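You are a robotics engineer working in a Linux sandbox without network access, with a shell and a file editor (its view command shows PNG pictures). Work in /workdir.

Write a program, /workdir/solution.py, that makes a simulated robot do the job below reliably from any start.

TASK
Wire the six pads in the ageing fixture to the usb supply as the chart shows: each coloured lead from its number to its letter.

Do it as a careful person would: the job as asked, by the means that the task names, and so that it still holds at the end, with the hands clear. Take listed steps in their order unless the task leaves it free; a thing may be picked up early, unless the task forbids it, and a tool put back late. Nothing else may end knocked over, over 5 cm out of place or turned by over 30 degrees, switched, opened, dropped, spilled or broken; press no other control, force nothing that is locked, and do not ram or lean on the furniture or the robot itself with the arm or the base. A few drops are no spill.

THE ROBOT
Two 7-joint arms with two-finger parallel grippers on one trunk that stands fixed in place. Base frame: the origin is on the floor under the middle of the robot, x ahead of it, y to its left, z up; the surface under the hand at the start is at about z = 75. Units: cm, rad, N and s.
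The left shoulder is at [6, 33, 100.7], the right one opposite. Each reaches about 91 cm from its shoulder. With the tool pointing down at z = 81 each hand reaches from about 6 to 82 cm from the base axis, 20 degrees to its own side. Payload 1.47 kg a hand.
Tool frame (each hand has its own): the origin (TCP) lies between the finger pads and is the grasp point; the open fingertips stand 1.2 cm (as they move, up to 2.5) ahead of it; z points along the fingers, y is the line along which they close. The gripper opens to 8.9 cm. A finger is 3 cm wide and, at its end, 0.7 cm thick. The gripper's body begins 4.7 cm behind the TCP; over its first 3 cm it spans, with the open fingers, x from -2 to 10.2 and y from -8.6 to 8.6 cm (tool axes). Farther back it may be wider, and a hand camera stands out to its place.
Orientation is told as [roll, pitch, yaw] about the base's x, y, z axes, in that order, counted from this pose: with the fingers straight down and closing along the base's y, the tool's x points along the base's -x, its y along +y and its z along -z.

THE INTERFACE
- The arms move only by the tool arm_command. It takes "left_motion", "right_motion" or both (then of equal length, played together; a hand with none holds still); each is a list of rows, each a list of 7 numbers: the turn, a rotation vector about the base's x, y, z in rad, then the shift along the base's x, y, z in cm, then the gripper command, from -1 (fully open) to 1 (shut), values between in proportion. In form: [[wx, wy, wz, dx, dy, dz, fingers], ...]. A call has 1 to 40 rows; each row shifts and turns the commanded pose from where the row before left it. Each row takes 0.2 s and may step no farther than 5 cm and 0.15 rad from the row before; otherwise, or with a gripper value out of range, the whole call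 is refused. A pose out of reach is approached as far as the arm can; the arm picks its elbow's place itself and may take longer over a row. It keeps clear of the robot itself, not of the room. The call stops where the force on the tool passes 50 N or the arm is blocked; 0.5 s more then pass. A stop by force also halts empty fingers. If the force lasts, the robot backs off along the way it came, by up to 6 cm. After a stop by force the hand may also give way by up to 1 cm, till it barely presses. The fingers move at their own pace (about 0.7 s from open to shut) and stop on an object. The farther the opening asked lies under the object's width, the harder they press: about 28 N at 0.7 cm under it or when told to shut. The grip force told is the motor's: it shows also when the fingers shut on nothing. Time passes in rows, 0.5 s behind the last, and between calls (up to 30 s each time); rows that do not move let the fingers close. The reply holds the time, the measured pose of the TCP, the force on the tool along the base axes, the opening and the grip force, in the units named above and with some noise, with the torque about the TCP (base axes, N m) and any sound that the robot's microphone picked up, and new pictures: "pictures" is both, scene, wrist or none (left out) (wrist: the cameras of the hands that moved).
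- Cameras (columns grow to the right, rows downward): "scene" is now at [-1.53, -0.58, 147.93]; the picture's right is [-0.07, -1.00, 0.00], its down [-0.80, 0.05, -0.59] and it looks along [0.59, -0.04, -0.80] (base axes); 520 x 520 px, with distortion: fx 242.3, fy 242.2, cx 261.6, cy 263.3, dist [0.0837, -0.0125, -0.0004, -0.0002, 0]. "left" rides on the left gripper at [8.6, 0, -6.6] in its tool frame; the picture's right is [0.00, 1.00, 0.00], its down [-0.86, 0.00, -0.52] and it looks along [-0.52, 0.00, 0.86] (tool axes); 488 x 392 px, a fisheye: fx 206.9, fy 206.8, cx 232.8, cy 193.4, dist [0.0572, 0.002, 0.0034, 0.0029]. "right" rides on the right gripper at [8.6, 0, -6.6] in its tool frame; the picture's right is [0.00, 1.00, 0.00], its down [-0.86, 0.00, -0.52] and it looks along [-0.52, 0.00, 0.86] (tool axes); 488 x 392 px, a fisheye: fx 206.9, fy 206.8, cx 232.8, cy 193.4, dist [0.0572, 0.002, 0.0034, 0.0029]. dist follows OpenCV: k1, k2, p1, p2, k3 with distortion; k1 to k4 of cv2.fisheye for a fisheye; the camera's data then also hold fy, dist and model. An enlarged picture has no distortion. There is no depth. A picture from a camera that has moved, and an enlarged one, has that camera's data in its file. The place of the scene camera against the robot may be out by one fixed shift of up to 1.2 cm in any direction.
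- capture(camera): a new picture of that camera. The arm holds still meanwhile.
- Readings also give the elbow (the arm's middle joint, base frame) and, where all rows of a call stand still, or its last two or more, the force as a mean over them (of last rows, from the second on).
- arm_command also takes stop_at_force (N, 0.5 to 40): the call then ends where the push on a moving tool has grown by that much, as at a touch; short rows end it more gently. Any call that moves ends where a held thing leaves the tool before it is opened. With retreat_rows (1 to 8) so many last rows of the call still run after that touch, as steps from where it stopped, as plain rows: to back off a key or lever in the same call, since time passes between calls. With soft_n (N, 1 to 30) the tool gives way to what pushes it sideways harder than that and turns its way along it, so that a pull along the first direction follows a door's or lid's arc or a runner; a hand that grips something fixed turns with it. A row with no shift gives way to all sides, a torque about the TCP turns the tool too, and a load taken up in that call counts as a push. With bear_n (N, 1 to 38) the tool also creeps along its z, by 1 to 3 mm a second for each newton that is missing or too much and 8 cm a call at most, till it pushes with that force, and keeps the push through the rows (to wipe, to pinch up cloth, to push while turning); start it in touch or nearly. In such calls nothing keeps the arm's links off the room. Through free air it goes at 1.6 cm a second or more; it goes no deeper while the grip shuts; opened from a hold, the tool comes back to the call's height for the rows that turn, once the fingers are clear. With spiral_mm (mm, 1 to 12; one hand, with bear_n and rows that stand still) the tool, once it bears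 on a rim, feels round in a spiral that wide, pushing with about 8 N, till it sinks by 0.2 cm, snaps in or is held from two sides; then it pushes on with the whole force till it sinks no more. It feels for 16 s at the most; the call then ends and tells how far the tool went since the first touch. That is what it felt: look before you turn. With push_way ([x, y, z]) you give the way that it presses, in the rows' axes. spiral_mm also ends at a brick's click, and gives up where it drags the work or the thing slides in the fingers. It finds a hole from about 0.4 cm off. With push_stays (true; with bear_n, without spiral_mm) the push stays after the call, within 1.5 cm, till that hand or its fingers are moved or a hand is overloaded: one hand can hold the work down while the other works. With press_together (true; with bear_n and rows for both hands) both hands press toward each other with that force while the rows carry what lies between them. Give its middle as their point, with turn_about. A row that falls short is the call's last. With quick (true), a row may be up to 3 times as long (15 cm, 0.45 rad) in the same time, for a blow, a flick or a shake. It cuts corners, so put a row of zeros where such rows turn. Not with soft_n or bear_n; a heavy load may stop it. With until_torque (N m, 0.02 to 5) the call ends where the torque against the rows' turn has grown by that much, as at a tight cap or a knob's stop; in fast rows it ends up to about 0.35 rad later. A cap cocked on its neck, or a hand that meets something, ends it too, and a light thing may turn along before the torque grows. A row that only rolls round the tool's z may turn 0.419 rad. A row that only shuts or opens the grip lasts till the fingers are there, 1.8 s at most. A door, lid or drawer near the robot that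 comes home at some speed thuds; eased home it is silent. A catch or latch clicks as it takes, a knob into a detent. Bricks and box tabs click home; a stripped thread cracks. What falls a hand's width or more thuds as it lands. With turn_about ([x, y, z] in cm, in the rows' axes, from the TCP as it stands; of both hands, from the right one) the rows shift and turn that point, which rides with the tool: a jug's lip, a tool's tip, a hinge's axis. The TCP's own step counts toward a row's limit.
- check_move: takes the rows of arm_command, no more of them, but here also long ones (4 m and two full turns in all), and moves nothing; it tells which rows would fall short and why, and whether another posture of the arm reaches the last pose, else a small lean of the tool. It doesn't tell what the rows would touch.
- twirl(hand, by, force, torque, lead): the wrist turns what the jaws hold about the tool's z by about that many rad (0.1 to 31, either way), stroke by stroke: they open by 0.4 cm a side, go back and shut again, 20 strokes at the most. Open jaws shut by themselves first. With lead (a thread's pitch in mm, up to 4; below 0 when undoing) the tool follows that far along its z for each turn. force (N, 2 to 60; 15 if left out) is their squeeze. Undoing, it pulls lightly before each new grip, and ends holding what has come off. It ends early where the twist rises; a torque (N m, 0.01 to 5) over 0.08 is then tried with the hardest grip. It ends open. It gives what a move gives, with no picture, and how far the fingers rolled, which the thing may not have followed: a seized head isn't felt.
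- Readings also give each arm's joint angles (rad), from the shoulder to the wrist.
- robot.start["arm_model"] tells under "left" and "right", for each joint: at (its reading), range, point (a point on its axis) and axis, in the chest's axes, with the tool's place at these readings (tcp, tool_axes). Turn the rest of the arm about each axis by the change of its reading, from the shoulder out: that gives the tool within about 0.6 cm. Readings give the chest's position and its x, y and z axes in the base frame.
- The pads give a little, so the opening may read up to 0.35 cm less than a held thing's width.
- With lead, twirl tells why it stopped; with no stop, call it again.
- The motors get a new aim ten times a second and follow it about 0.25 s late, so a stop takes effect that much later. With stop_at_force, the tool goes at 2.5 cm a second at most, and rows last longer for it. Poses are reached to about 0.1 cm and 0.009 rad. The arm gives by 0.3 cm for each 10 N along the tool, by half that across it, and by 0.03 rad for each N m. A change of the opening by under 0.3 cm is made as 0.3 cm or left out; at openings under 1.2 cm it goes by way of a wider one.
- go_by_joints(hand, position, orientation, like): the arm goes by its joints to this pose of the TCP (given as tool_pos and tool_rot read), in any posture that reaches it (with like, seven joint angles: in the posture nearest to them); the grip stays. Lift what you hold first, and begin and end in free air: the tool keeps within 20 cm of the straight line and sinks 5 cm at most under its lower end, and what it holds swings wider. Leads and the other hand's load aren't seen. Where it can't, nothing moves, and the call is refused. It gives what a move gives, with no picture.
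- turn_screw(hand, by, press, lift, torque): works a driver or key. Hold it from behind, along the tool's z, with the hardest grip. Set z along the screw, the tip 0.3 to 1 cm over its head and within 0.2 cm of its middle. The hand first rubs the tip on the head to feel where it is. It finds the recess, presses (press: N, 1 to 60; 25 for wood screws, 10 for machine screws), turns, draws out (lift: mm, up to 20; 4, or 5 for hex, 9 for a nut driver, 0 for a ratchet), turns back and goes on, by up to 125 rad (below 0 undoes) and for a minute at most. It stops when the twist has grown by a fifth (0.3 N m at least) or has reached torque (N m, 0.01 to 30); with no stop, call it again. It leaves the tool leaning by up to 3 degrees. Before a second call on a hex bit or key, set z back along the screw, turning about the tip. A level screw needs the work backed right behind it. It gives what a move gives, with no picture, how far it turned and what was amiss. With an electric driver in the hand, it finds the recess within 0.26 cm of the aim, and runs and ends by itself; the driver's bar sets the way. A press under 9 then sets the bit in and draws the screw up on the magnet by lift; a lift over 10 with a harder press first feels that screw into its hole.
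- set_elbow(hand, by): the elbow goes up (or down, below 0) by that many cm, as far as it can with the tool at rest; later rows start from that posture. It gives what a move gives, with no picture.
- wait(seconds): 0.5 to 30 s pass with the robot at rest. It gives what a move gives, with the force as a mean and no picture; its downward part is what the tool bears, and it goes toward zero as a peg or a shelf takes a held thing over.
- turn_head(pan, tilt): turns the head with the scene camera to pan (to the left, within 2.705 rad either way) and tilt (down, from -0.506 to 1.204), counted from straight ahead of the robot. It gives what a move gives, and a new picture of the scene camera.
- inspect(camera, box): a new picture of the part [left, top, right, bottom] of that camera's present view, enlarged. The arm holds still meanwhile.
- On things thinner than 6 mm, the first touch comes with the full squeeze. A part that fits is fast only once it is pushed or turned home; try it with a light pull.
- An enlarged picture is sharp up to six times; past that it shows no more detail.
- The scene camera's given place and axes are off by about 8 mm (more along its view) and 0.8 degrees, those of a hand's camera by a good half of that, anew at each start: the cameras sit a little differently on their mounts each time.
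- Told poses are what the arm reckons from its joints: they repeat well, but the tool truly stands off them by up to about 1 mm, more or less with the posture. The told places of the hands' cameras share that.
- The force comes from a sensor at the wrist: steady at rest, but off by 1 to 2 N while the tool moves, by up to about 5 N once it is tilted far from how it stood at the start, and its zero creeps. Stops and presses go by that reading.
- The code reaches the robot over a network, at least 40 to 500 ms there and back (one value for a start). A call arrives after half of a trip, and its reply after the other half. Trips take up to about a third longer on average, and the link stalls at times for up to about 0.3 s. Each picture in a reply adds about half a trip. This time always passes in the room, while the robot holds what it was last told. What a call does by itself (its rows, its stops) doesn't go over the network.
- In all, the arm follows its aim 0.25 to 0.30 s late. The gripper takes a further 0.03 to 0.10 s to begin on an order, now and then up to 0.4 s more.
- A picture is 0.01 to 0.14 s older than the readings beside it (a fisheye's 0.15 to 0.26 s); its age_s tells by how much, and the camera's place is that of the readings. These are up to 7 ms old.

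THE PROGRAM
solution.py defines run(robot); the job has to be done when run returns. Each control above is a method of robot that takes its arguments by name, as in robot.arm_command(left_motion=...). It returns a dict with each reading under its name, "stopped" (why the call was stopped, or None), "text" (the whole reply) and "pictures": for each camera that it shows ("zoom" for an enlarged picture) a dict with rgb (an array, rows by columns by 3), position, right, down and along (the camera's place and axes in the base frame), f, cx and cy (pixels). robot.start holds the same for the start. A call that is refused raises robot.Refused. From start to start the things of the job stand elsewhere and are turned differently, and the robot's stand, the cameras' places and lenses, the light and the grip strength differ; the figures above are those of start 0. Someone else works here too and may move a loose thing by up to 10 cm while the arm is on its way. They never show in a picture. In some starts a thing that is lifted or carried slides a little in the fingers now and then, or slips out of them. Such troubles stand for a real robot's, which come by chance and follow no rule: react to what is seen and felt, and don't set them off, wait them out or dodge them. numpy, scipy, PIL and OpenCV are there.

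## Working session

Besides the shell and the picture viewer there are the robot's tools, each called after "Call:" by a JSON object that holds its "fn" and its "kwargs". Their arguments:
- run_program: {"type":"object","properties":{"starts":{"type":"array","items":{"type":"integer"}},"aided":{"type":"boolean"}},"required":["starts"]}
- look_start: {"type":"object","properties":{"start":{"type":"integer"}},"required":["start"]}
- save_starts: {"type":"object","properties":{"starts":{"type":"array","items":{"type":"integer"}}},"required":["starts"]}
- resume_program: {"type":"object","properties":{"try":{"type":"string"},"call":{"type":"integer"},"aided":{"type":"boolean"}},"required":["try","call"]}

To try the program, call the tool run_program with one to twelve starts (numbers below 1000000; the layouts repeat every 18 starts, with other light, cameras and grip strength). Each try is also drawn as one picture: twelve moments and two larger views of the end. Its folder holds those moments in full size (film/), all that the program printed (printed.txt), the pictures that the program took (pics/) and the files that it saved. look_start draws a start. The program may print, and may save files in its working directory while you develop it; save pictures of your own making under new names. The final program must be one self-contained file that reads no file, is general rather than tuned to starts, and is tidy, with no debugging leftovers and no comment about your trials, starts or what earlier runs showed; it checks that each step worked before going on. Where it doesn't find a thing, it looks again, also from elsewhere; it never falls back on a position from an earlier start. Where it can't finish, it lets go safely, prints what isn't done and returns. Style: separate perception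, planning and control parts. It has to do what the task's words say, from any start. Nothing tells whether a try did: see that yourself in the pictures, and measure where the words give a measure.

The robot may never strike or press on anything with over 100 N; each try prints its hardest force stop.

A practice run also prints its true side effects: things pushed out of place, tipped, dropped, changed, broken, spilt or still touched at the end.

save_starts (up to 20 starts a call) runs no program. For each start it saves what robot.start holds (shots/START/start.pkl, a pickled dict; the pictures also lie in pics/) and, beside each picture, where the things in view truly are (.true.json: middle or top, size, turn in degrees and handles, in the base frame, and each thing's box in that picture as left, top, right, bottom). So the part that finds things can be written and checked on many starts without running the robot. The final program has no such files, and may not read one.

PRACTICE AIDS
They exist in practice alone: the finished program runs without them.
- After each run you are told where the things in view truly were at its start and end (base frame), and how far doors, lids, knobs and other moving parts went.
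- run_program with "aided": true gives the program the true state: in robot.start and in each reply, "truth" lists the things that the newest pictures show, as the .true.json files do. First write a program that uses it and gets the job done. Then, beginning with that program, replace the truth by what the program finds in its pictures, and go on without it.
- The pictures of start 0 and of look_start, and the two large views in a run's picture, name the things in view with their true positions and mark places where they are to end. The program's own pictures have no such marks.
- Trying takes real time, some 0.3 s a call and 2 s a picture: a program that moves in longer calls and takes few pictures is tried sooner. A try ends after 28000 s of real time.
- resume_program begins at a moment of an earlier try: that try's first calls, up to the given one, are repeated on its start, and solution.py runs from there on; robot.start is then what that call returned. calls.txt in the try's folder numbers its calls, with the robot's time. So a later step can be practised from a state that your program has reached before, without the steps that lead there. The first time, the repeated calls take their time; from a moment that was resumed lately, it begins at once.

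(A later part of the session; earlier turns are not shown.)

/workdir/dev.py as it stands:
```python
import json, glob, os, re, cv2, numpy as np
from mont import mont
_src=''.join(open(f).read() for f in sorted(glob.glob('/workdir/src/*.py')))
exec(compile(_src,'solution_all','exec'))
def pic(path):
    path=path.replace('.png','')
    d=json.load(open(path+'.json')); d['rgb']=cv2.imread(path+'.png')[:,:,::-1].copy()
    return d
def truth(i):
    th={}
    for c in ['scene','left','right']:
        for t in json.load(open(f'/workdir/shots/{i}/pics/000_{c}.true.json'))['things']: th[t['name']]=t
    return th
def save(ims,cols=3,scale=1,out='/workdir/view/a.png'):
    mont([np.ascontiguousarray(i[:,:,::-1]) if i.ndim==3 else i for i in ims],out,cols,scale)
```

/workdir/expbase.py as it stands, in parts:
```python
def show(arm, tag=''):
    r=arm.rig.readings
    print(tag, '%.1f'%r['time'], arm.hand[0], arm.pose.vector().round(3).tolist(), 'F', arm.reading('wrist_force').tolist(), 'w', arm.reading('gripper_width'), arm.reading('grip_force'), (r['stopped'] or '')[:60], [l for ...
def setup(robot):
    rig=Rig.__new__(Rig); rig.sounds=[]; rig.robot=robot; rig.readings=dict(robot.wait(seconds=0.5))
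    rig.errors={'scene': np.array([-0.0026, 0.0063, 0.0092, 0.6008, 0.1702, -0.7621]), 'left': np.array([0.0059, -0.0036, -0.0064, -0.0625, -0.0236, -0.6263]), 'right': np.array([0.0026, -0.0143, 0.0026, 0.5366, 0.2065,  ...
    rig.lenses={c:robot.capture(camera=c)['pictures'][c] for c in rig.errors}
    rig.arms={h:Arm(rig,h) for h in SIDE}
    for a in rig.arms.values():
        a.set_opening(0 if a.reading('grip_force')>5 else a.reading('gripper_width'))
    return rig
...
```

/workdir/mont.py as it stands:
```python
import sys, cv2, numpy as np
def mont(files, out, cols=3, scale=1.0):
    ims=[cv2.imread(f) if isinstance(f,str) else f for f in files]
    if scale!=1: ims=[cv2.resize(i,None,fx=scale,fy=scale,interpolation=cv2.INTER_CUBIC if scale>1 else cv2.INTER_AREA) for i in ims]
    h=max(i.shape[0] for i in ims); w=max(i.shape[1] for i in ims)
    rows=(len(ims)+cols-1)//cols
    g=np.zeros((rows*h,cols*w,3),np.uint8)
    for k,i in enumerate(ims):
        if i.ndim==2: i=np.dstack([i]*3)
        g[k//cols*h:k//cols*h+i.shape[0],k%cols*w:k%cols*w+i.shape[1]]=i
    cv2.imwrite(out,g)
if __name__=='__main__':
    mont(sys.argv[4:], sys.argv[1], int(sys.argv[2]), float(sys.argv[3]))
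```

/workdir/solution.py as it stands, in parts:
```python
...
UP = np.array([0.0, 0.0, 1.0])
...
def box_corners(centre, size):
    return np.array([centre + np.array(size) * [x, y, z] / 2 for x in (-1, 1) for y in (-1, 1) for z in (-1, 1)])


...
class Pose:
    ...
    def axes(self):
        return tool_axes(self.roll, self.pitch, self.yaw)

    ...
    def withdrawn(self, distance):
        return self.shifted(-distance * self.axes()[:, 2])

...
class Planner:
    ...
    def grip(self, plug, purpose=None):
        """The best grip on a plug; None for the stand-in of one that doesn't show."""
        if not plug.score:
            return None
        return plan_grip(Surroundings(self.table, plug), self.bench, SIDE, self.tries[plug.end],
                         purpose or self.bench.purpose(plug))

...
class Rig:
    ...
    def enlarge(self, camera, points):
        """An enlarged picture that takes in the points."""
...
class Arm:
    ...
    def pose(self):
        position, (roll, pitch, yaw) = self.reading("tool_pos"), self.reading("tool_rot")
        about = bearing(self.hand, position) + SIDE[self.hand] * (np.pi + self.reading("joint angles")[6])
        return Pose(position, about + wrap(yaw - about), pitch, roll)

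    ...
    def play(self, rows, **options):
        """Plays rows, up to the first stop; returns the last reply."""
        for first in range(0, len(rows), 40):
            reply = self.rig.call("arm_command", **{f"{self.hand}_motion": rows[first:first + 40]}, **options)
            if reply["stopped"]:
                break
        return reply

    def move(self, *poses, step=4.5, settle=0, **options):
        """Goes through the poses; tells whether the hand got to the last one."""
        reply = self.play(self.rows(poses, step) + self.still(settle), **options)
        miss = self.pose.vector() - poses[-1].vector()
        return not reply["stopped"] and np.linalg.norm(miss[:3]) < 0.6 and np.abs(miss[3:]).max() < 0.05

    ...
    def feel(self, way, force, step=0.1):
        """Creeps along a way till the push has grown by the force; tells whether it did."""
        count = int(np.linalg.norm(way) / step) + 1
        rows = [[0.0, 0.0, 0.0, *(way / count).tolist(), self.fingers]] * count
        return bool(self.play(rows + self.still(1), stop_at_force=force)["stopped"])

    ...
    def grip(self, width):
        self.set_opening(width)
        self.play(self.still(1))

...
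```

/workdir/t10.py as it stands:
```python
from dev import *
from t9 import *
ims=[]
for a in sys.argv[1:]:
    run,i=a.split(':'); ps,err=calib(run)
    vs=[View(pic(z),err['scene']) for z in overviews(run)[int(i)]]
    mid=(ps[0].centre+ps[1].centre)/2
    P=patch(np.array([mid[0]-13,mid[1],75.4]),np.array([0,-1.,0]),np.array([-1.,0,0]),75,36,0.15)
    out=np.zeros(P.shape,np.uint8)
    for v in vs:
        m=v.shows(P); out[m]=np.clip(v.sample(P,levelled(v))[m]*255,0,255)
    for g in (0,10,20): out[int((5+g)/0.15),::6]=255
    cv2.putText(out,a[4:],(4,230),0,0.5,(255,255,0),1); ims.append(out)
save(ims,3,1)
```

View /workdir/view/a.png

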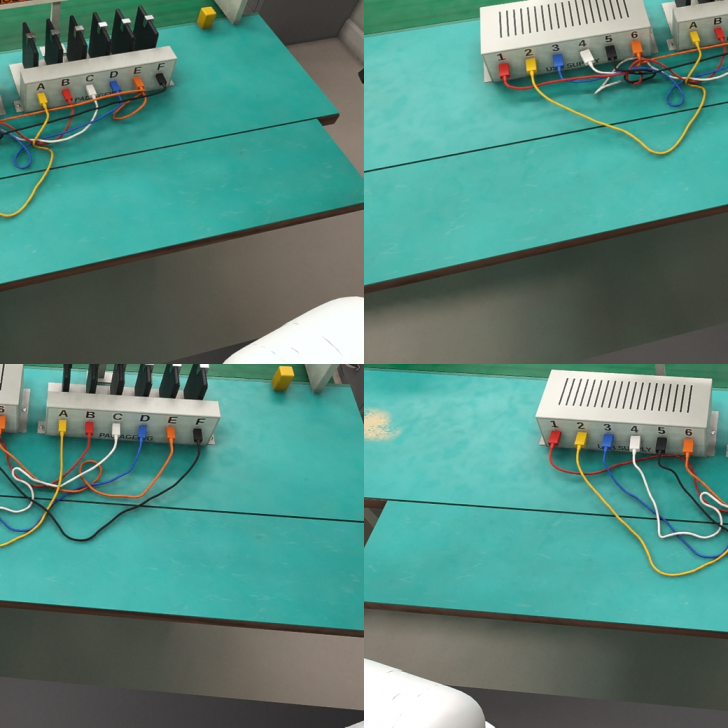

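```bash
cd /workdir && for r in 21 25 27 31 32 34 35 29 30 23; do echo "== $r"; python3 sm.py 024_start$r | grep -v -E '=> (ld-?0\.[12]. )?(dn-?0\.1. )?g1\.(63|31|29|6[0-9]) t-?0\.[0-9]+ p S[12][0-9] *$' | sed -E 's/ off-?[0-9.]+//; s/ y-?[0-9]+//; s/L\[[^]]*\]/L/'; done
```

```text
== 21
0 42 0+12 wwhite 52,7 r MOVE lean0.09  => g1.68 *roll4 laid(47 1 0.25)
1 90 0+12 swhite 56,6 l PULL at(54,24) by(-16,3) => g0.29
3 189 1+11 sorange 39,-7 r in2 esc3.0  => g1.32 t-0.09 p S19 
4 259 2+10 swhite 52,13 r  => g1.27 t0.07 p S19 
6 387 4+8 sred 44,8 r  => g1.32 t0.12 p S19 
7 441 5+7 wred 41,5 l  => g1.63 t0.19 p S19 [0.05 0.23]
8 492 6+6 sblue 54,-5 r lean-0.17 L => dn0.34 g0.0
9 524 6+6 sblue 54,-5 r lean-0.17 L => ld0.12 g1.36 *roll-4 t-0.07 p S20 
11 642 8+4 wblack 34,13 l PULL at(35,20) by(0,6) => g0.29
13 740 9+3 sblack 35,10 s0.97E r  => g0.79
14 767 9+3 sblack 35,10 s0.94E l PASS  => g0.79 PASSED1.32 t-0.08 p S19 
15 869 10+2 syellow 36,-14 l  => g1.27 t0.06 p S19 
== 25
0 47 0+12 wwhite 44,10 r MOVE esc2.5  => g1.64 laid(36 11 0.24)
1 102 0+12 swhite 47,12 r SWEEP => swept
2 135 0+12 sorange 40,-7 r  => g1.28 t-0.11 p S19 
4 263 2+10 sblue 48,-10 r lean-0.17  => g1.36 *roll-4 t-0.03 p S20 [-0.02 0.16]
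6 399 4+8 sred 43,1 r L => g1.32 t0.05 p S19 
8 530 6+6 wwhite 36,26 s0.94E l esc2.5 L => dn1.08 g0.0
10 633 7+5 sblack 31,11 r  => g1.28 t-0.11 p S19 
11 700 8+4 wwhite 36,26 s1.08 l in1  => g1.72 *roll52 laid(34 23 0.16)
12 744 8+4 wwhite 35,23 r PASS  => g1.64
13 772 8+4 wwhite 34,23 l L => g0.0
14 805 8+4 wwhite 37,27 l PULL at(39,23) by(11,17) => dn0.36 g0.0
15 829 8+4 wwhite 38,27 l in-2 esc2.5 L => en0.29 dn0.16 g0.28
16 866 8+4 wwhite 41,30 l  => g1.68 t0.53 p S22 [0.07 0.13]
17 935 9+3 swhite 46,12 s1.01 r in-1 esc2.5 L => g1.28 t0.02 p S19 
18 1006 10+2 syellow 29,-7 l  => g1.32 t0.07 p S19 
== 27
0 44 0+12 wwhite 45,9 r MOVE  => g1.65 laid(42 5 0.15)
1 95 0+12 swhite 50,9 l SWEEP => swept
2 128 0+12 swhite 45,9 r  => g1.28 t0.08 p S19 
4 260 2+10 sblue 48,-15 r lean-0.17 L => g1.36 *roll2 t0.31 p S22 [-0.02 0.27]
7 464 5+7 sred 44,11 r  => g1.32 t0.10 p S19 
8 522 6+6 syellow 31,-7 l  => g1.32 t0.02 p S19 
10 638 8+4 sorange 38,-19 r  => g1.28 t0.29 p S19 
13 816 11+1 sblack 31,8 r  => g1.28 t0.24 p*3 S19 [0.01 -0.14]
== 31
0 44 0+12 sblue 63,-27 r in-1 lean-0.17 L => ld-0.12 g1.36 *roll-6 t0.21 p S19 
1 126 1+11 wblue 59,-29 r PULL at(59,-40) by(-8,-9) => dn0.33 g0.32
2 160 1+11 wblue 56,-39 r MOVE  => g1.63 laid(47 -18 0.12)
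3 220 1+11 wblue 46,-19 l  => g1.63 t0.07 p S19 [0.13 -0.03]
4 286 2+10 swhite 64,-11 r lean0.17  => g1.36 *roll4 t0.06 p S19 [-0.03 0.14]
7 456 5+7 sorange 63,-15 r SWEEP => swept
8 481 5+7 sorange 62,-15 r SWEEP => swept
9 508 5+7 sorange 61,-14 r SWEEP => swept
10 547 5+7 sorange 61,-14 r SWEEP => swept
11 575 5+7 sorange 61,-14 r in-1 L => en0.46 dn0.32 g1.32 t-0.98 p*4 t1.26 p laid(56 -39 2.79)
12 689 5+7 sorange 62,-26 s0.53 r SWEEP => dn0.11 swept
13 715 5+7 sorange 61,-26 s1.08 r PULL at(62,-15) by(-4,11) => dn0.35 g0.24 !!['pop'] None OUT white small
14 756 4+8 swhite 65,-25 s1.06 r  => g1.51 h1.51 *roll24 t0.20 p JAM t0.10 p JAM laid(49 -16 0.43)
15 878 4+8 swhite 50,-17 l PASS L => dn0.14 g1.32
16 910 4+8 swhite 50,-17 r  => g1.27 t0.15 p S20 
17 974 5+7 sorange 60,-36 r  => g1.27 t0.26 p S19 
19 1092 7+5 sblack 50,-12 r  => g1.27 t0.08 p S19 
21 1217 9+3 sred 56,0 r in2 esc3.0 L => g1.27 t0.00 p S19 
22 1284 10+2 syellow 45,-29 r L => g1.32 t0.15 p S19 
== 32
0 41 0+12 wwhite 55,-3 r MOVE  => g1.64 laid(50 -3 0.09)
1 90 0+12 swhite 59,-2 l SWEEP => swept
2 122 0+12 syellow 46,-11 r  => g1.32 t0.03 p S19 
4 245 2+10 sorange 50,-18 r  => g1.32 t0.10 p S19 
6 362 4+8 wblue 57,-25 r SWEEP => dn0.71
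7 384 4+8 wblue 57,-25 r SWEEP => dn0.69
8 423 4+8 sblue 58,-26 r SWEEP => dn0.43 swept
9 451 4+8 sblue 58,-26 r SWEEP => dn0.42 swept
10 478 4+8 wblue 58,-25 r SWEEP => dn0.40 swept
11 505 4+8 wblue 58,-25 r PULL at(42,-37) by(-7,-5) => g0.27
12 538 4+8 sblue 58,-32 r PULL at(44,-38) by(-7,-14) => g0.23 SNAG[1.6, 2.3, 0.3]
13 571 4+8 swhite 55,-2 r  => g1.28 t0.29 p*3 S19 
16 753 7+5 sred 52,7 r L => ld-0.13 g1.32 t0.20 p S19 
17 815 8+4 sblue 48,-39 r PULL at(45,-44) by(-4,-5) => g0.23 SNAG[2.3, 2.8, 0.3]
19 902 9+3 sblack 43,-0 r L => dn0.65 g0.0
20 927 9+3 sblack 43,0 r in2 esc3.0 L => en0.18 slide
21 952 9+3 sblack 43,0 l PULL at(56,14) by(-1,9) => dn0.29 g0.23
22 976 9+3 sblack 47,6 r  => g1.28 t0.28 p S19 
23 1041 10+2 sblue 49,-40 r PULL at(45,-46) by(-4,-4) => g0.27
24 1064 10+2 sblue 45,-45 r  => g1.28 t0.02 p S19 
25 1125 11+1 wblue 53,-39 r PULL at(45,-39) by(-10,-7) => dn0.26 g0.27
== 34
0 55 0+12 wred 60,-13 r MOVE  => g1.65 laid(55 -11 0.17)
1 113 0+12 sred 64,-13 r SWEEP => dn-0.16 swept
2 147 0+12 sblue 62,-22 r lean-0.17  => g1.36 *roll-4 t0.04 p S21 
3 235 1+11 wblue 58,-22 r MOVE  => g1.65 laid(58 3 0.41)
4 300 1+11 wblue 58,3 l in1 esc3.0  => g1.8 h1.8 *roll16 t0.28 p JAM t0.04 p JAM laid(44 -4 0.48)
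5 444 1+11 wblue 45,-3 r MOVE esc2.5  => g1.72 *roll8 laid(52 -1 0.39)
6 496 1+11 wblue 53,-0 l PULL at(51,-4) by(-5,-3) => dn0.14 g0.24 SNAG[0.3, 0.3, 0.1]
8 600 2+10 sred 60,-13 r  => g1.28 t0.00 p S19 
9 663 3+9 wwhite 59,-3 s0.90 l PULL at(58,12) by(-3,12) => g0.29
10 711 3+9 swhite 64,-3 r SWEEP => dn-0.15 swept
12 825 4+7 syellow 50,-7 r  => g1.32 t0.12 p S19 
14 956 6+5 sorange 51,-17 r  => g1.32 t0.08 p S17 
15 1025 7+4 worange 47,-16 r L => g1.65 t0.17 p*3 S19 [0.14 -0.03]
16 1112 8+3 wwhite 58,6 l PULL at(55,15) by(-2,9) => g0.29
18 1214 9+3 swhite 60,-3 r in2 L => g1.28 t0.01 p S19 
20 1353 11+1 sblack 50,-1 r in1 esc3.0 L => en0.14 dn0.14 g1.32 t-0.03 p S19 
== 35
0 43 0+12 wwhite 50,4 r MOVE  => g1.63 laid(45 5 0.15)
1 92 0+12 swhite 54,4 r SWEEP => dn-0.11 swept
2 124 0+12 swhite 50,4 r  => g1.27 t0.03 p S19 
5 293 3+9 sorange 42,2 r L => g1.32 t0.09 p S17 
6 360 4+8 sblue 53,-8 r lean-0.17  => g1.36 *roll-4 t0.20 p S20 
8 479 6+6 sred 45,15 r  => g1.27 t0.06 p S19 
11 650 9+3 sblack 45,26 l PULL at(49,22) by(-4,-11) => g0.24
12 691 9+3 sblack 46,21 r  => g0.79
13 718 9+3 sblack 46,21 l PASS L => ld0.30 entry !!['pop'] None OUT black wide
14 738 8+3 syellow 34,-10 l  => g1.32 t-0.00 p S19 
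16 844 10+1 wblack 29,30 r  => g1.63 t0.17 p S19  *search [] *search [] *search [] *search []
17 929 11+1 sblack 24,17 s0.00 l PULL at(32,17) by(11,-5) => g0.24 *search [] *search [] *search [] *search []
18 981 11+1 sblack 24,14 s0.00 l PULL at(32,17) by(9,-0) => g0.24 *search [] *search [] *search [] *search []
19 1033 11+1 sblack 24,16 s0.00 l PULL at(33,19) by(12,1) => g0.24 *search [] *search [] *search [] *search []
20 1089 11+1 sblack 24,17 s0.00 r PULL at(33,21) by(11,4) => dn0.32 g0.16 *search [] *search [] *search [] *search []
21 1139 11+1 sblack 24,18 s0.00 r PULL at(32,22) by(12,1) => g0.24 *search [] *search [] *search [] *search []
22 1196 11+1 sblack 24,20 s0.00 r PULL at(34,22) by(12,2) => dn0.31 g0.07 *search [] *search [] *search [] *search []
23 1243 11+1 sblack 24,20 s0.00 r PULL at(32,23) by(12,0) => g0.2 *search [] *search [] *search [] *search []
24 1298 11+1 sblack 23,23 s0.00 r PULL at(33,24) by(12,-0) => g0.2 *search [] *search [] *search [] *search []
25 1356 11+1 sblack 24,24 s0.00 r PULL at(34,25) by(12,-1) => g0.2 *search [] *search [] *search [] *search []
26 1415 11+1 sblack 24,25 s0.00 r PULL at(33,26) by(12,-3) => g0.2 *search [] *search [] *search [] *search []
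27 1474 11+1 sblack 24,25 s0.00 l PULL at(36,25) by(12,1) => g0.2 *search [] *search [] *search [] *search []
28 1527 11+1 sblack 24,23 s0.00 l PULL at(36,30) by(12,10) => g0.2
29 1554 11+1 sblack 37,34 l PULL at(42,39) by(5,4) => g0.24
30 1573 11+1 sblack 41,38 l PASS  => g1.27
31 1588 11+1 sblack 41,38 l PULL at(47,43) by(5,3) => g0.24
32 1608 11+1 sblack 46,42 l MOVE  => g1.27 laid(41 24 0.10)
33 1652 11+1 sblack 40,23 r  => g1.27 t0.13 p S19 
== 29
0 42 0+12 swhite 53,6 r lean0.17  => g1.37 *roll4 t0.10 p S20 [0.00 0.15]
2 169 2+10 sblue 52,-0 r L => g1.32 t0.29 p S19 
3 229 3+9 wblue 48,-2 l in2 esc3.0 L => en0.17 slide
5 314 4+8 sred 45,12 r  => g1.32 t0.14 p S19 
7 436 6+6 sorange 42,-7 r  => g1.32 t0.15 p S19 
10 607 9+3 sblack 40,20 r  => g1.32 t0.15 p S19 
11 675 10+2 syellow 44,-8 r PULL at(40,-20) by(8,-9) => g0.31
12 703 10+2 syellow 45,-16 l  => g1.27 t0.10 p S19 
== 30
0 46 0+12 wwhite 46,15 r MOVE  => g1.63 laid(43 20 0.10)
1 94 0+12 swhite 49,14 l SWEEP => dn0.13 swept
2 127 0+12 wblue 44,-7 l MOVE  => g1.63 laid(43 -13 0.14)
3 170 0+12 sblue 48,-5 l SWEEP => swept
4 199 0+12 swhite 45,14 r  => g1.28 t0.16 p S19 
5 255 1+11 wwhite 42,16 l PULL at(42,23) by(2,6) => g0.32
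7 343 2+10 sred 43,2 r in-1 L => g1.33 t0.09 p S19 
9 464 4+8 sblue 45,-6 s0.84 l in-1 L => g1.33 t0.05 p S19 
11 572 6+6 syellow 35,0 l in2 esc3.0  => g1.33 t0.12 p S19 
13 682 8+4 sorange 38,-6 l PULL at(39,-11) by(5,-11) => g0.32
14 715 8+4 sorange 42,-17 l  => g1.33 t0.04 p S19 
17 871 11+1 sblack 39,23 r PULL at(38,29) by(-9,1) => dn0.25 g0.0
18 894 11+1 sblack 40,23 r in1 esc2.5 L => en0.12 dn0.14 g1.28 t0.24 p S19 
== 23
0 55 0+12 wwhite 51,3 r MOVE lean0.09  => g1.68 *roll4 laid(46 -1 0.21)
1 111 0+12 swhite 55,2 r SWEEP => dn0.20 swept
2 149 0+12 swhite 48,2 r in-2  => g1.32 t0.04 p S19 
4 294 2+10 sblue 54,-14 r lean-0.17  => g1.36 *roll-4 t0.05 p S22 [0.02 0.28]
6 444 4+8 sred 45,6 r  => g1.32 t0.12 p S19 
9 641 7+5 sblack 36,0 r  => g1.32 t-0.02 p S19 
11 778 9+3 sorange 36,-11 r in1 esc3.0 L => en0.15 dn0.16 g1.32 t0.81 laid(47 -31 0.47)
12 860 9+3 sorange 48,-30 r in1 esc3.0 L => en0.63 dn0.67 g0.0
13 894 9+3 sorange 47,-29 r L => g1.45 h1.47 *roll-16 t-0.16 p JAM t0.09 p JAM laid(41 -23 0.25)
14 1021 9+3 sorange 39,-23 l PASS  => g1.32
15 1050 9+3 sorange 39,-23 r  => g1.32 t0.06 p S19 
16 1117 10+2 syellow 40,-7 l  => g1.32 t0.05 p S19 
```

```bash
cd /workdir && grep -h '!!' runs/024_start*/log.txt | cut -c1-220; python3 t10.py 024_start35:10 024_start35:11 024_start35:12 024_start35:13 024_start35:14 024_start35:16 024_start35:17 024_start35:18 024_start35:21 024_start35:25 024_start35:28 024_start35:29
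```

```text
  !! 423.4 arm_command ['pop'] None
  !! 921.8 arm_command ['pop'] None
  !! 1231.6 arm_command [] stopped in row 1 (left hand): the force on the tool passed its limit at 50 N (the readings are from after the stop); the commanded pose is now the measured one
  !! 744.0 arm_command ['pop'] None
  !! 738.5 arm_command ['pop'] None
```

View /workdir/view/a.png

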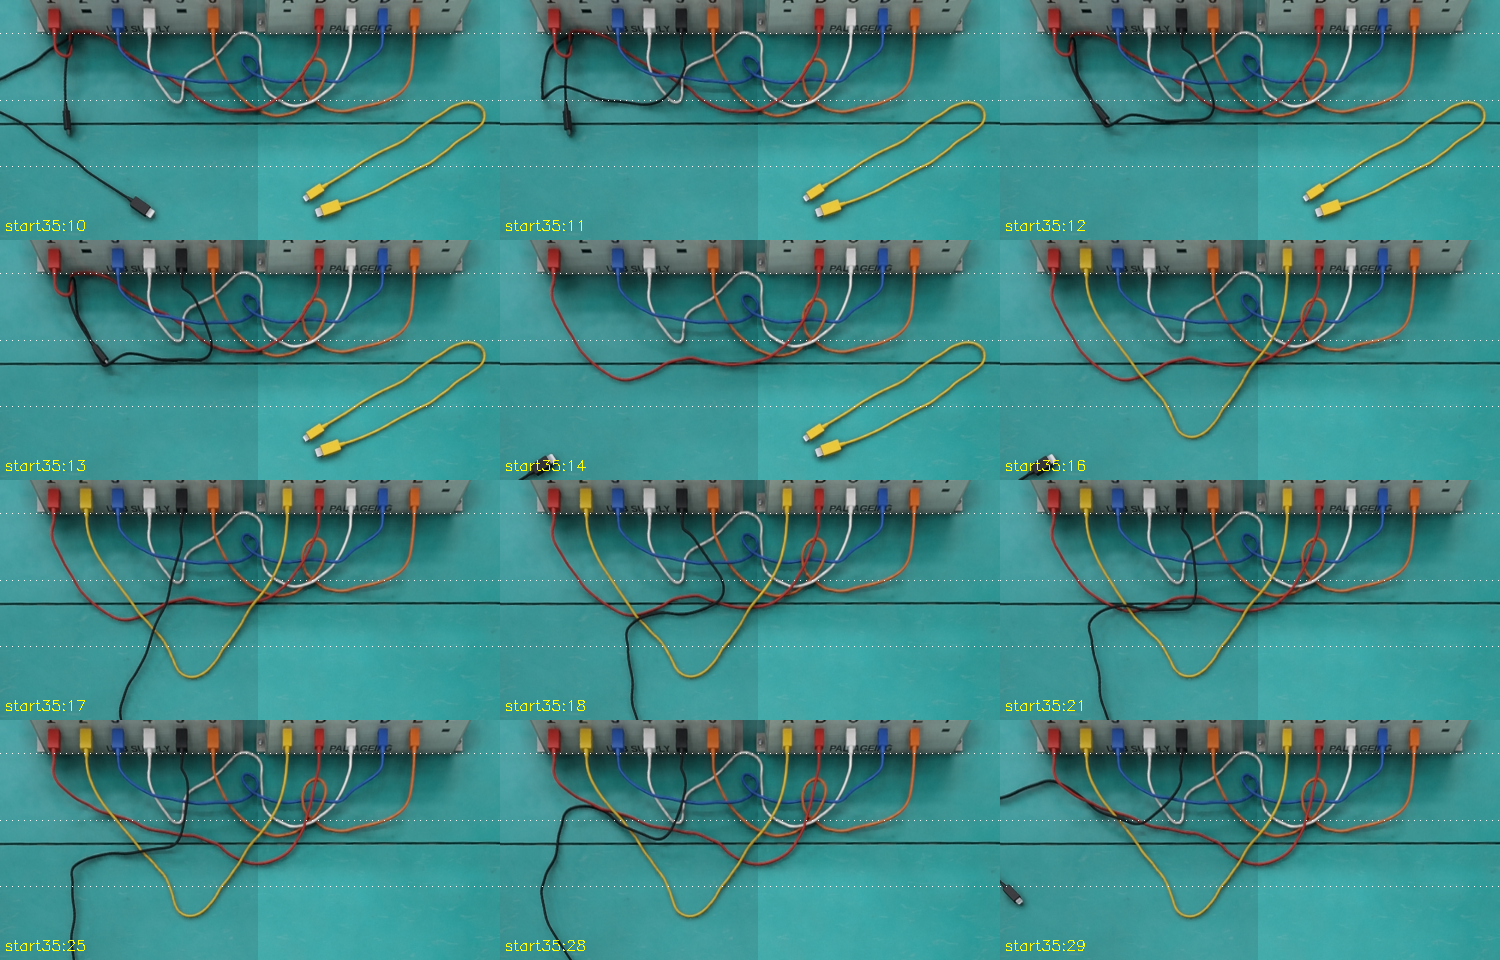

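```bash
cd /workdir && awk '/^718 seated/,/^738 seated/' runs/024_start35/log.txt | cut -c1-200; awk '/^981 seated/,/^1089 seated/' runs/024_start35/log.txt | cut -c1-200; grep -n -E ' 7(2[0-9]|3[0-9])\.[0-9]' runs/024_start35/calls.txt | cut -c1-170
```

```text
718 seated 9 seen 3 small black (46.3 21.6) -146deg s1.20 | l PASS off2.1 in0 yaw34 lean0.00 esc0.0 cost5.7 entry
  close ['small black (46.1 21.5) -143deg s1.28']
  plan small black (46.1 21.5) -143deg s1.28 | l PASS off2.1 in0 yaw37 lean0.00 esc0.0 cost4.1 entry[ 0.9 -0.5]
  landed 0.30 729s [45.42, 20.33, 78.8, 0.0, -0.0, 0.65] F [0.3, -0.1, 0.5] w 0.0 22.5 stopped in row 7 (left hand): the force on the too
  entry failed 731s [44.93, 20.28, 78.89, 0.0, -0.0, 0.65] F [0.3, 0.0, 0.3] w 0.0 23.0 stopped in row 4 (left hand): the force on the too
  !! 738.5 arm_command ['pop'] None
  OUT black wide
738 seated 8 seen 3 small yellow (34.7 -10.8) 122deg s1.52 | l direct off-0.8 in0 yaw122 lean0.00 esc0.0 cost0.2 entry
981 seated 11 seen 1 small black (24.3 14.8) -161deg s0.00 | l PULL at(32,17) by(9,-0) cost5.0
  down -0.06 989s [31.49, 16.75, 77.49, 0.0, -0.0, -0.06] F [0.1, 0.2, 0.6] w 1.73 0.1 stopped in row 7 (left hand): the force on the too
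  grip 990s [31.49, 16.75, 77.49, 0.0, -0.0, -0.06] F [0.0, 0.0, 0.2] w 0.24 28.0 
  carried 991s [31.48, 16.76, 78.12, 0.0, -0.0, -0.06] F [-0.1, 0.1, 0.0] w 0.24 27.8 
  carried 995s [40.61, 16.35, 78.92, 0.0, 0.0, 0.09] F [-0.3, 0.0, 0.3] w 0.24 27.9 
  carried 997s [40.59, 16.29, 77.75, 0.0, -0.0, 0.09] F [-0.4, 0.4, 0.2] w 0.24 28.2 
  *search []
  *search []
  *search []
  *search []
1033 seated 11 seen 1 small black (24.2 16.6) -157deg s0.00 | l PULL at(33,19) by(12,1) cost7.4
  down -0.05 1042s [33.15, 19.42, 77.5, 0.0, -0.0, 0.07] F [-0.3, -0.1, 0.8] w 1.73 0.1 stopped in row 7 (left hand): the force on the too
  grip 1043s [33.15, 19.42, 77.5, 0.0, -0.0, 0.07] F [-0.2, 0.0, 0.2] w 0.24 27.8 
  carried 1044s [33.14, 19.43, 78.09, 0.0, -0.0, 0.07] F [-0.2, 0.0, 0.2] w 0.24 28.0 
  carried 1050s [45.0, 20.43, 78.77, 0.0, 0.0, 0.17] F [-3.3, -0.3, -0.2] w 0.24 28.2 
  carried 1051s [45.14, 20.37, 77.86, 0.0, 0.0, 0.18] F [-3.5, -0.3, 0.0] w 0.24 28.1 
  *search []
  *search []
  *search []
  *search []
1089 seated 11 seen 1 small black (24.2 17.9) -161deg s0.00 | r PULL at(33,21) by(11,4) cost7.4
362:362 725.2 s arm_command
363:363 725.2 s inspect
364:364 727.2 s arm_command
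365:365 729.3 s arm_command
366:366 730.8 s arm_command
367:367 731.8 s arm_command
368:368 732.5 s arm_command
369:369 733.7 s arm_command
370:370 735.1 s arm_command
371:371 738.5 s arm_command
372:372 738.5 s inspect
373:373 738.7 s inspect
```

```bash
cd /workdir && cat expbase.py | head -30; sed -n 1,25p exp32.py; cat dev.py; cat src/10_camera.py | sed -n 1,156p
```

```text
def show(arm, tag=''):
    r=arm.rig.readings
    print(tag, '%.1f'%r['time'], arm.hand[0], arm.pose.vector().round(3).tolist(), 'F', arm.reading('wrist_force').tolist(), 'w', arm.reading('gripper_width'), arm.reading('grip_force'), (r['stopped'] or '')[:60], [l for l in r['text'].split('\n') if l.startswith(('heard','felt','spiral'))])
def setup(robot):
    rig=Rig.__new__(Rig); rig.sounds=[]; rig.robot=robot; rig.readings=dict(robot.wait(seconds=0.5))
    rig.errors={'scene': np.array([-0.0026, 0.0063, 0.0092, 0.6008, 0.1702, -0.7621]), 'left': np.array([0.0059, -0.0036, -0.0064, -0.0625, -0.0236, -0.6263]), 'right': np.array([0.0026, -0.0143, 0.0026, 0.5366, 0.2065, 1.2833])}
    rig.lenses={c:robot.capture(camera=c)['pictures'][c] for c in rig.errors}
    rig.arms={h:Arm(rig,h) for h in SIDE}
    for a in rig.arms.values():
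        a.set_opening(0 if a.reading('grip_force')>5 else a.reading('gripper_width'))
    return rig
def pick(arm, x, y, yaw, width, back=0.65, clear=0.2):
    p=np.array([x,y,75+FINGERTIP+clear])-back*heading(yaw)
    arm.set_opening(width+0.7)
    arm.move(Pose(p+8*UP,yaw)); arm.move(Pose(p+2*UP,yaw))
    arm.move(Pose(p,yaw),step=0.5,stop_at_force=4); show(arm,'down')
    arm.grip(0); show(arm,'grip')
    return p
def overview(rig):
    rig.enlarge('scene', box_corners(np.array([50,-5,76.]),(36,84,2)))
_LOG=[]
TIME_CAP=1700
import pickle
_KEPT=[]
def keep(view,**k):
    n=sum(l[:1].isdigit() and ' seated ' in l for l in _LOG)-1; _KEPT.append(n); pickle.dump(dict(picture=view.picture,**k),open('hand%02d_%d.pkl'%(n,_KEPT.count(n)),'wb'))
def log(*a):
    _LOG.append(' '.join(str(x) for x in a)); open('log.txt','w').write('\n'.join(_LOG)+'\n')
def describe(g):
    if isinstance(g,Plug): return '%s %s (%.1f %.1f) %.0fdeg s%.2f%s'%(g.kind.name,g.colour,*g.centre[:2],np.degrees(g.yaw),g.fit,'E'*g.on_edge)
    if isinstance(g,Sweep): return describe(g.plug)+' | %s SWEEP %s %s cost%.1f'%(g.hand[0],g.pose.vector().round(1),g.way.round(1),g.cost)
    return describe(g.plug)+' | %s %s%s off%.1f in%.0f yaw%.0f lean%.2f esc%.1f cost%.1f entry%s'%(g.hand[0],'direct' if g.purpose==SEAT else g.purpose.upper(),' CORD'*g.on_cord,(g.pose.position-g.plug.centre)@heading(g.plug.yaw),g.entry@heading(g.plug.yaw),np.degrees(g.pose.yaw),g.pose.roll,np.linalg.norm(g.escape),g.cost,'' if g.landing is None else g.hover().offset(g.landing.position)[:2].round(1))
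def show(arm, tag=''):
    r=arm.rig.readings
    log(tag, '%.0fs'%r['time'], arm.pose.vector().round(2).tolist(), 'F', arm.reading('wrist_force').tolist(), 'w', arm.opening, arm.reading('grip_force'), (r['stopped'] or '')[:50])
def finish(job):
    print('seated',len(job.bench.seated),'actions',sum(not l.startswith(' ') and '|' in l for l in _LOG),'probes',sum(l.startswith('  probe') for l in _LOG),'pops',sum(l.startswith('  !!') and 'pop' in l for l in _LOG))

def run(robot):
    rig = Rig(robot); rig.park()
    print([j['range'] for j in robot.start['arm_model']['right']['joints']] if 'joints' in robot.start['arm_model']['right'] else list(robot.start['arm_model']['right']))
    for hand,V,place,goals in (('right',2.94,(44.2,-10,90.2),[(55.6,3.8,-0.21),(60,3.8,-0.21)]),('left',2.94,(39,10,90.2),[(51.7,-6.3,0.1),(55,-6.3,0.1)]),
                               ('right',1.57,(44.2,-10,91.4),[(55.6,3.8,0),(60,3.8,0)]),('left',1.57,(39,10,91.4),[(51.7,-6.3,0),(55,-6.3,0)]),('right',0,(44.2,-10,91.4),[(55.6,3.8,-0.21),(60,3.8,-0.21)])):
        arm=rig.arms[hand]; take=Pose(np.array(place,float),0.0,0.0,-SIDE[hand]*V/2)
        arm.move(take.withdrawn(15),take); log(hand,V,arm.reading('joint angles').round(1).tolist())
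import json, glob, os, re, cv2, numpy as np
from mont import mont
_src=''.join(open(f).read() for f in sorted(glob.glob('/workdir/src/*.py')))
exec(compile(_src,'solution_all','exec'))
def pic(path):
    path=path.replace('.png','')
    d=json.load(open(path+'.json')); d['rgb']=cv2.imread(path+'.png')[:,:,::-1].copy()
    return d
def truth(i):
    th={}
    for c in ['scene','left','right']:
        for t in json.load(open(f'/workdir/shots/{i}/pics/000_{c}.true.json'))['things']: th[t['name']]=t
    return th
def save(ims,cols=3,scale=1,out='/workdir/view/a.png'):
    mont([np.ascontiguousarray(i[:,:,::-1]) if i.ndim==3 else i for i in ims],out,cols,scale)
"""Wires six pads to a USB supply as the chart on the bench shows.

Perception finds the socket rows, the chart and the plugs in the pictures.
Planning picks the next plug, the hand and the grip.  Control moves the arms.
Units: cm, rad, N; everything is in the robot's base frame unless noted.
"""
import re
from collections import defaultdict
from dataclasses import dataclass, replace
from itertools import combinations, permutations, product

import cv2
import numpy as np
from scipy import ndimage
from scipy.optimize import least_squares, linear_sum_assignment, minimize
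from scipy.spatial.transform import Rotation

# =============================================================================
# Sizes of the parts and of the robot
# =============================================================================

TABLE_Z = 75.0
SOCKET_HEIGHT = 4.2       # middle of a socket over the table
SOCKET_PITCH = 4.5
LABEL_HEIGHT = 1.9        # middle of a label over its socket
BOX_WIDTH, BOX_DEPTH, BOX_HEIGHT = 28.0, 11.0, 8.0
CORD, LEAD_LENGTH = 0.36, 52.0
COLOURS = ("red", "orange", "yellow", "blue", "white", "black")

FINGERTIP = 2.55          # ahead of the TCP at small openings
FINGER_WIDTH, FINGER_THICKNESS = 3.0, 0.45
FULL_OPENING = 8.9
CAMERA_MOUNT = np.array([8.6, 0.0, -6.6])
SIDE = {"left": 1, "right": -1}
UP = np.array([0.0, 0.0, 1.0])


@dataclass(frozen=True)
class Kind:
    """Shape of a plug: its body, the metal tip ahead of it, the sleeve behind it."""
    name: str
    length: float
    width: float
    height: float
    tip_length: float
    tip_width: float
    tip_height: float
    sleeve: float = 0.8

    @property
    def other(self):
        """The kind of plug at the lead's other end."""
        return SMALL if self is WIDE else WIDE

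    def is_gripped(self, opening):
        """Whether fingers at this opening may hold the body, and nothing else, at any roll."""
        return self.height - 0.14 < opening < np.hypot(self.width, self.height) + 0.08


WIDE = Kind("wide", 2.8, 1.6, 0.9, 1.05, 1.2, 0.45)
SMALL = Kind("small", 2.5, 1.3, 0.8, 0.7, 0.84, 0.26)


# =============================================================================
# Geometry
# =============================================================================

def heading(yaw):
    return np.array([np.cos(yaw), np.sin(yaw), 0.0])


def across(yaw):
    """The level unit vector to the left of a heading."""
    return np.array([-np.sin(yaw), np.cos(yaw), 0.0])


def wrap(angle):
    return (angle + np.pi) % (2 * np.pi) - np.pi


def tool_axes(roll=0.0, pitch=0.0, yaw=0.0):
    """The tool's axes (columns) for an orientation as the robot tells it."""
    return Rotation.from_euler("xyz", [roll, pitch, yaw]).as_matrix() @ np.diag([-1.0, 1.0, -1.0])


class View:
    """A picture and its camera; error is the camera's (turn, shift) off its told pose."""

    def __init__(self, picture, error=np.zeros(6)):
        self.picture = picture
        self.rgb = picture["rgb"]
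        u, _, vt = np.linalg.svd(np.array([picture[k] for k in ("right", "down", "along")], float))
        told = u @ vt
        self.axes = Rotation.from_rotvec(error[:3]).as_matrix().T @ told
        self.position = np.asarray(picture["position"], float) + error[3:] @ told
        self.focal = np.array([picture["f"], picture.get("fy", picture["f"])], float)
        self.centre = np.array([picture["cx"], picture["cy"]], float)
        self.model = picture.get("model")
        self.dist = np.asarray(picture.get("dist", ()), float)

    def _stretch(self, r2):
        """The lens's radial stretch."""
        k = self.dist if self.model == "fisheye" else self.dist[[0, 1, 4]]
        return 1 + sum(c * r2 ** (i + 1) for i, c in enumerate(k))

    def project(self, points):
        c = (np.asarray(points, float) - self.position) @ self.axes.T
        if self.model == "fisheye":
            r = np.hypot(c[..., :1], c[..., 1:2]) + 1e-12
            xy = c[..., :2] / r * np.arctan2(r, c[..., 2:])
        else:
            xy = c[..., :2] / np.maximum(c[..., 2:], 1e-3)
        if self.model:
            xy = xy * self._stretch(np.minimum((xy ** 2).sum(-1, keepdims=True), 3.0))
        return xy * self.focal + self.centre

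    def rays(self, pixels):
        seen = xy = (np.asarray(pixels, float) - self.centre) / self.focal
        for _ in range(15 if self.model else 0):
            xy = seen / self._stretch((xy ** 2).sum(-1, keepdims=True))
        r = np.hypot(xy[..., :1], xy[..., 1:]) + 1e-12
        angle = r if self.model == "fisheye" else np.arctan(r)
        return np.concatenate([xy / r * np.sin(angle), np.cos(angle)], -1) @ self.axes

    def on_plane(self, pixels, point, normal=UP):
        rays = self.rays(pixels)
        return self.position + rays * ((point - self.position) @ normal / (rays @ normal))[..., None]

    def shows(self, points, margin=2):
        pixels = self.project(points)
        size = np.array(self.rgb.shape[1::-1])
        return ((pixels >= margin) & (pixels <= size - 1 - margin)).all(-1)

    def above(self, point):
        """This view, cut off at the picture row in which a point is."""
        self.rgb = self.rgb[:int(self.project(point)[1])]
        return self

    def sample(self, points, image=None):
        """The picture (or an image laid out like it) at a 2-D array of points."""
        pixels = self.project(points).astype(np.float32)
        return cv2.remap(self.rgb if image is None else image, pixels[..., 0], pixels[..., 1],
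                         cv2.INTER_LINEAR, borderMode=cv2.BORDER_REPLICATE)


def box_corners(centre, size):
    return np.array([centre + np.array(size) * [x, y, z] / 2 for x in (-1, 1) for y in (-1, 1) for z in (-1, 1)])


def patch(centre, right, down, width, height, step):
    """A grid of points on a plane, laid out like a picture."""
    u = np.arange(-width / 2 + step / 2, width / 2, step)
    v = np.arange(-height / 2 + step / 2, height / 2, step)
    return centre + u[None, :, None] * right + v[:, None, None] * down
```

```bash
cd /workdir && cat > exp33.py <<'E'
def log(*a): print(*a)
def run(robot):
    rig=setup(robot); arm=rig.arms['left']
    def snap(tag):
        show(arm,tag)
        p=arm.pose
        rig.enlarge('left', p.position+box_corners(np.array([0,0,3.0]),(8,12,8))@p.axes().T)
        rig.enlarge('scene', box_corners(p.position+[0,0,-3],(14,14,14)))
    snap('a')
    arm.move(arm.pose.withdrawn(4),step=1); snap('b')
    arm.grip(1.0); snap('c')
    arm.move(arm.pose.withdrawn(3),step=1); snap('d')
E
cat src/*.py expbase.py exp33.py > solution.py; python3 -m py_compile solution.py
```

```text
(no output)
```

Call:
{"fn": "resume_program", "kwargs": {"try": "024_start35", "call": 370}}

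```text
start 35: the program ran to its end; ended at 742 s after 15 calls; force stops 0; side effects: bi black lead is still touched; picture: runs/025_start35/film.png
truly, at the start (base frame, cm): red test lead middle [34.8, 26.9, 75.3]; wide red plug middle [41.6, 12.9, 75.4], turned -146.0 degrees; small red plug middle [45.3, 15.6, 75.5], turned -148.0 degrees; yellow test lead middle [40.6, -25.5, 75.4]; wide yellow plug middle [32.1, -13.0, 75.4], turned 19.0 degrees; small yellow plug middle [34.5, -11.1, 75.4], turned 25.0 degrees; blue test lead middle [54.3, -24.2, 75.2]; wide blue plug middle [49.4, -9.5, 75.4], turned 10.0 degrees; small blue plug middle [53.6, -8.7, 75.4], turned 10.0 degrees; white test lead middle [53.8, 20.0, 75.2]; wide white plug middle [50.4, 4.8, 75.4], turned 175.0 degrees; small white plug middle [54.5, 4.5, 75.4], turned 175.0 degrees; black test lead middle [41.9, 27.6, 75.3]; wide black plug middle [32.3, 15.6, 75.5], turned 150.0 degrees; small black plug middle [36.2, 13.0, 75.5], turned 149.0 degrees; orange test lead middle [40.9, -15.8, 75.2]
truly, at the end (base frame, cm): red test lead middle [51.9, 8.6, 76.4]; wide red plug middle [57.1, 26.8, 79.2], turned -90.0 degrees; small red plug middle [57.1, -10.7, 79.2], turned -91.0 degrees; yellow test lead middle [40.8, -25.2, 75.2]; wide yellow plug middle [32.1, -13.0, 75.4], turned 20.0 degrees; small yellow plug middle [34.6, -10.8, 75.4], turned 33.0 degrees; blue test lead middle [51.2, -1.2, 77.4]; wide blue plug middle [57.1, 17.8, 79.2], turned -90.0 degrees; small blue plug middle [57.1, -19.7, 79.2], turned -90.0 degrees; white test lead middle [52.0, -0.1, 76.3]; wide white plug middle [57.1, 13.3, 79.2], turned -90.0 degrees; small white plug middle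 [57.1, -15.2, 79.2], turned -90.0 degrees; black test lead middle [48.0, 18.8, 81.9]; wide black plug middle [57.1, 8.8, 79.2], turned -90.0 degrees; small black plug middle [46.6, 19.5, 77.1], turned -26.0 degrees; orange test lead middle [49.1, -10.5, 76.8]
a 736.2 l [44.98, 20.32, 84.72, 0.004, 0.005, 0.656] F [0.3, 0.2, -0.2] w 4.6 0.1  []
b 738.2 l [44.98, 20.33, 88.72, 0.002, 0.004, 0.654] F [0.6, 0.1, 0.0] w 4.6 0.0  []
c 739.7 l [44.98, 20.34, 88.68, 0.002, 0.004, 0.656] F [0.3, 0.0, 0.3] w 1.0 0.4  []
d 741.3 l [45.0, 20.32, 91.74, 0.002, 0.004, 0.656] F [0.4, 0.2, -0.2] w 1.0 0.4  []
```

```bash
cd /workdir && python3 mont.py view/a.png 4 0.7 $(ls runs/025_start35/pics/*zoom.png | tail -8)
```

```text
(no output)
```

View /workdir/view/a.png

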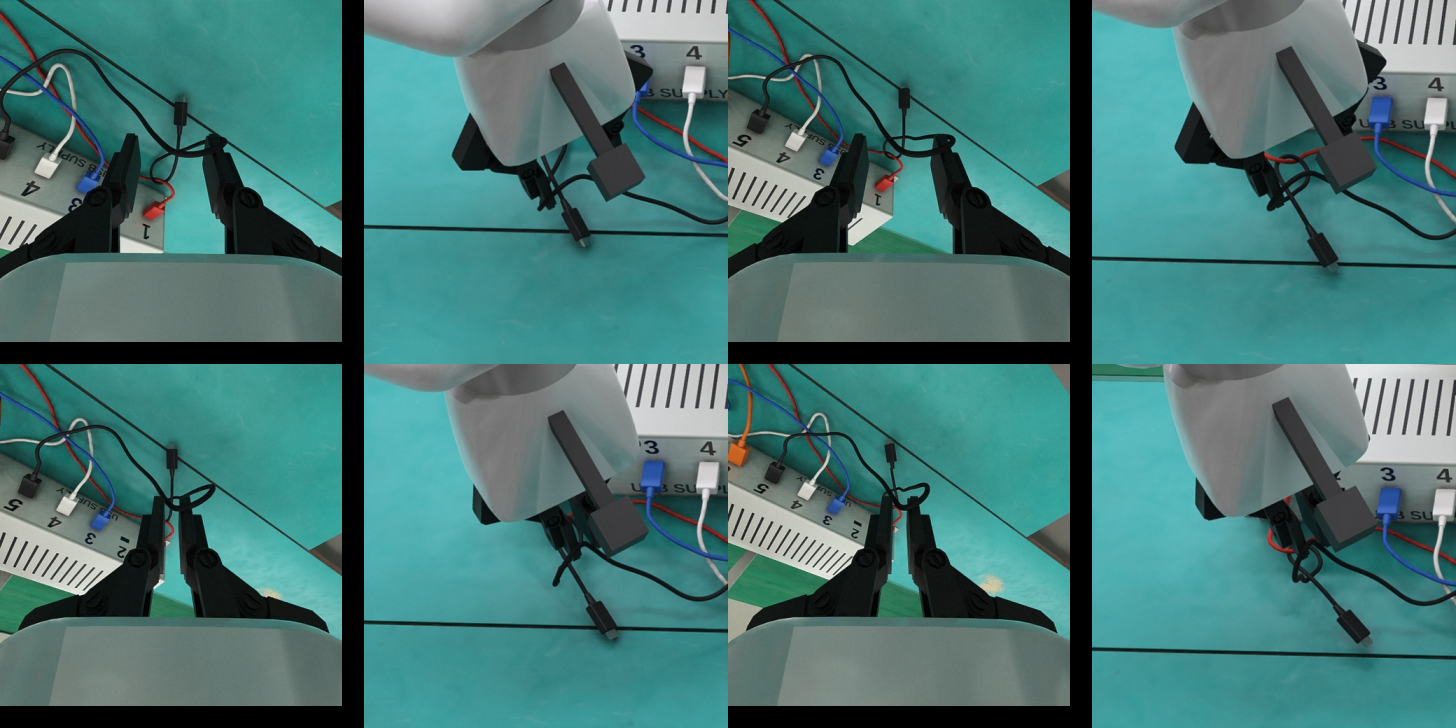

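```bash
cd /workdir && cat > exp33.py <<'E'
def log(*a): print(*a)
def run(robot):
    rig=setup(robot); arm=rig.arms['left']
    def snap(tag):
        show(arm,tag)
        p=arm.pose
        rig.enlarge('left', p.position+box_corners(np.array([0,0,2.5]),(4,max(arm.opening+3,6),3))@p.axes().T)
    snap('a')
    arm.grip(0.0); snap('shut')
    arm.grip(8.9); snap('open')
    arm.grip(4.6)
    p=arm.pose
    arm.move(replace(p,yaw=p.yaw+1.5)); snap('turn+')
    arm.move(replace(p,yaw=p.yaw+3.0)); snap('turn++')
    arm.move(p)
    z=lambda d:[0,0,0,0,0,d,arm.fingers]
    arm.play([z(6),z(0),z(-6),z(0),z(6),z(0),z(-6),z(0)],quick=True); snap('shake')
    for k in range(3):
        arm.feel(6*UP,1.5,step=0.15); snap('up')
E
cat src/*.py expbase.py exp33.py > solution.py; python3 -m py_compile solution.py
```

```text
(no output)
```

Call:
{"fn": "resume_program", "kwargs": {"try": "024_start35", "call": 370}}

```text
start 35: the program ran to its end; ended at 783 s after 26 calls; force stops 0; side effects: none; picture: runs/026_start35/film.png
truly, at the start (base frame, cm): red test lead middle [34.8, 26.9, 75.3]; wide red plug middle [41.6, 12.9, 75.4], turned -146.0 degrees; small red plug middle [45.3, 15.6, 75.5], turned -148.0 degrees; yellow test lead middle [40.6, -25.5, 75.4]; wide yellow plug middle [32.1, -13.0, 75.4], turned 19.0 degrees; small yellow plug middle [34.5, -11.1, 75.4], turned 25.0 degrees; blue test lead middle [54.3, -24.2, 75.2]; wide blue plug middle [49.4, -9.5, 75.4], turned 10.0 degrees; small blue plug middle [53.6, -8.7, 75.4], turned 10.0 degrees; white test lead middle [53.8, 20.0, 75.2]; wide white plug middle [50.4, 4.8, 75.4], turned 175.0 degrees; small white plug middle [54.5, 4.5, 75.4], turned 175.0 degrees; black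 test lead middle [41.9, 27.6, 75.3]; wide black plug middle [32.3, 15.6, 75.5], turned 150.0 degrees; small black plug middle [36.2, 13.0, 75.5], turned 149.0 degrees; orange test lead middle [40.9, -15.8, 75.2]
truly, at the end (base frame, cm): red test lead middle [52.0, 8.9, 76.4]; wide red plug middle [57.1, 26.8, 79.2], turned -90.0 degrees; small red plug middle [57.1, -10.7, 79.2], turned -91.0 degrees; yellow test lead middle [40.8, -25.2, 75.2]; wide yellow plug middle [32.1, -13.0, 75.4], turned 20.0 degrees; small yellow plug middle [34.6, -10.8, 75.4], turned 33.0 degrees; blue test lead middle [51.3, -1.2, 77.4]; wide blue plug middle [57.1, 17.8, 79.2], turned -90.0 degrees; small blue plug middle [57.1, -19.7, 79.2], turned -90.0 degrees; white test lead middle [52.0, -0.1, 76.3]; wide white plug middle [57.1, 13.3, 79.2], turned -90.0 degrees; small white plug middle [57.1, -15.2, 79.2], turned -90.0 degrees; black test lead middle [48.3, 18.9, 76.9]; wide black plug middle [57.1, 8.8, 79.2], turned -90.0 degrees; small black plug middle [45.5, 20.0, 75.6], turned -41.0 degrees; orange test lead middle [49.1, -10.5, 76.8]
a 736.2 l [44.98, 20.32, 84.72, 0.004, 0.005, 0.656] F [0.3, 0.2, -0.2] w 4.6 0.1  []
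shut 737.9 l [44.99, 20.32, 84.71, 0.002, 0.004, 0.656] F [0.3, 0.2, 0.1] w 0.24 27.6  []
open 739.4 l [45.0, 20.32, 84.71, 0.002, 0.004, 0.656] F [0.5, 0.1, -0.1] w 8.88 0.0  []
turn+ 743.5 l [45.01, 20.33, 84.71, 0.0, 0.0, 2.155] F [0.2, 0.0, 0.1] w 4.6 0.0  []
turn++ 746.5 l [44.98, 20.32, 84.74, 0.001, 0.007, 3.66] F [0.2, 0.1, 0.2] w 4.6 0.0  []
shake 753.7 l [44.96, 20.3, 84.73, 0.003, 0.005, 0.649] F [0.4, 0.0, 0.4] w 4.6 0.0  []
up 763.4 l [45.01, 20.3, 90.86, 0.003, 0.005, 0.649] F [0.3, 0.1, 0.4] w 4.6 0.0  []
up 773.1 l [44.99, 20.31, 96.97, 0.003, 0.005, 0.649] F [0.3, 0.1, 0.1] w 4.6 0.0  []
up 782.8 l [44.96, 20.32, 103.14, 0.001, 0.005, 0.649] F [0.2, 0.0, 0.1] w 4.6 0.1  []
```

```bash
cd /workdir && python3 mont.py view/a.png 5 0.6 $(ls runs/026_start35/pics/*zoom.png | tail -9)
```

```text
(no output)
```

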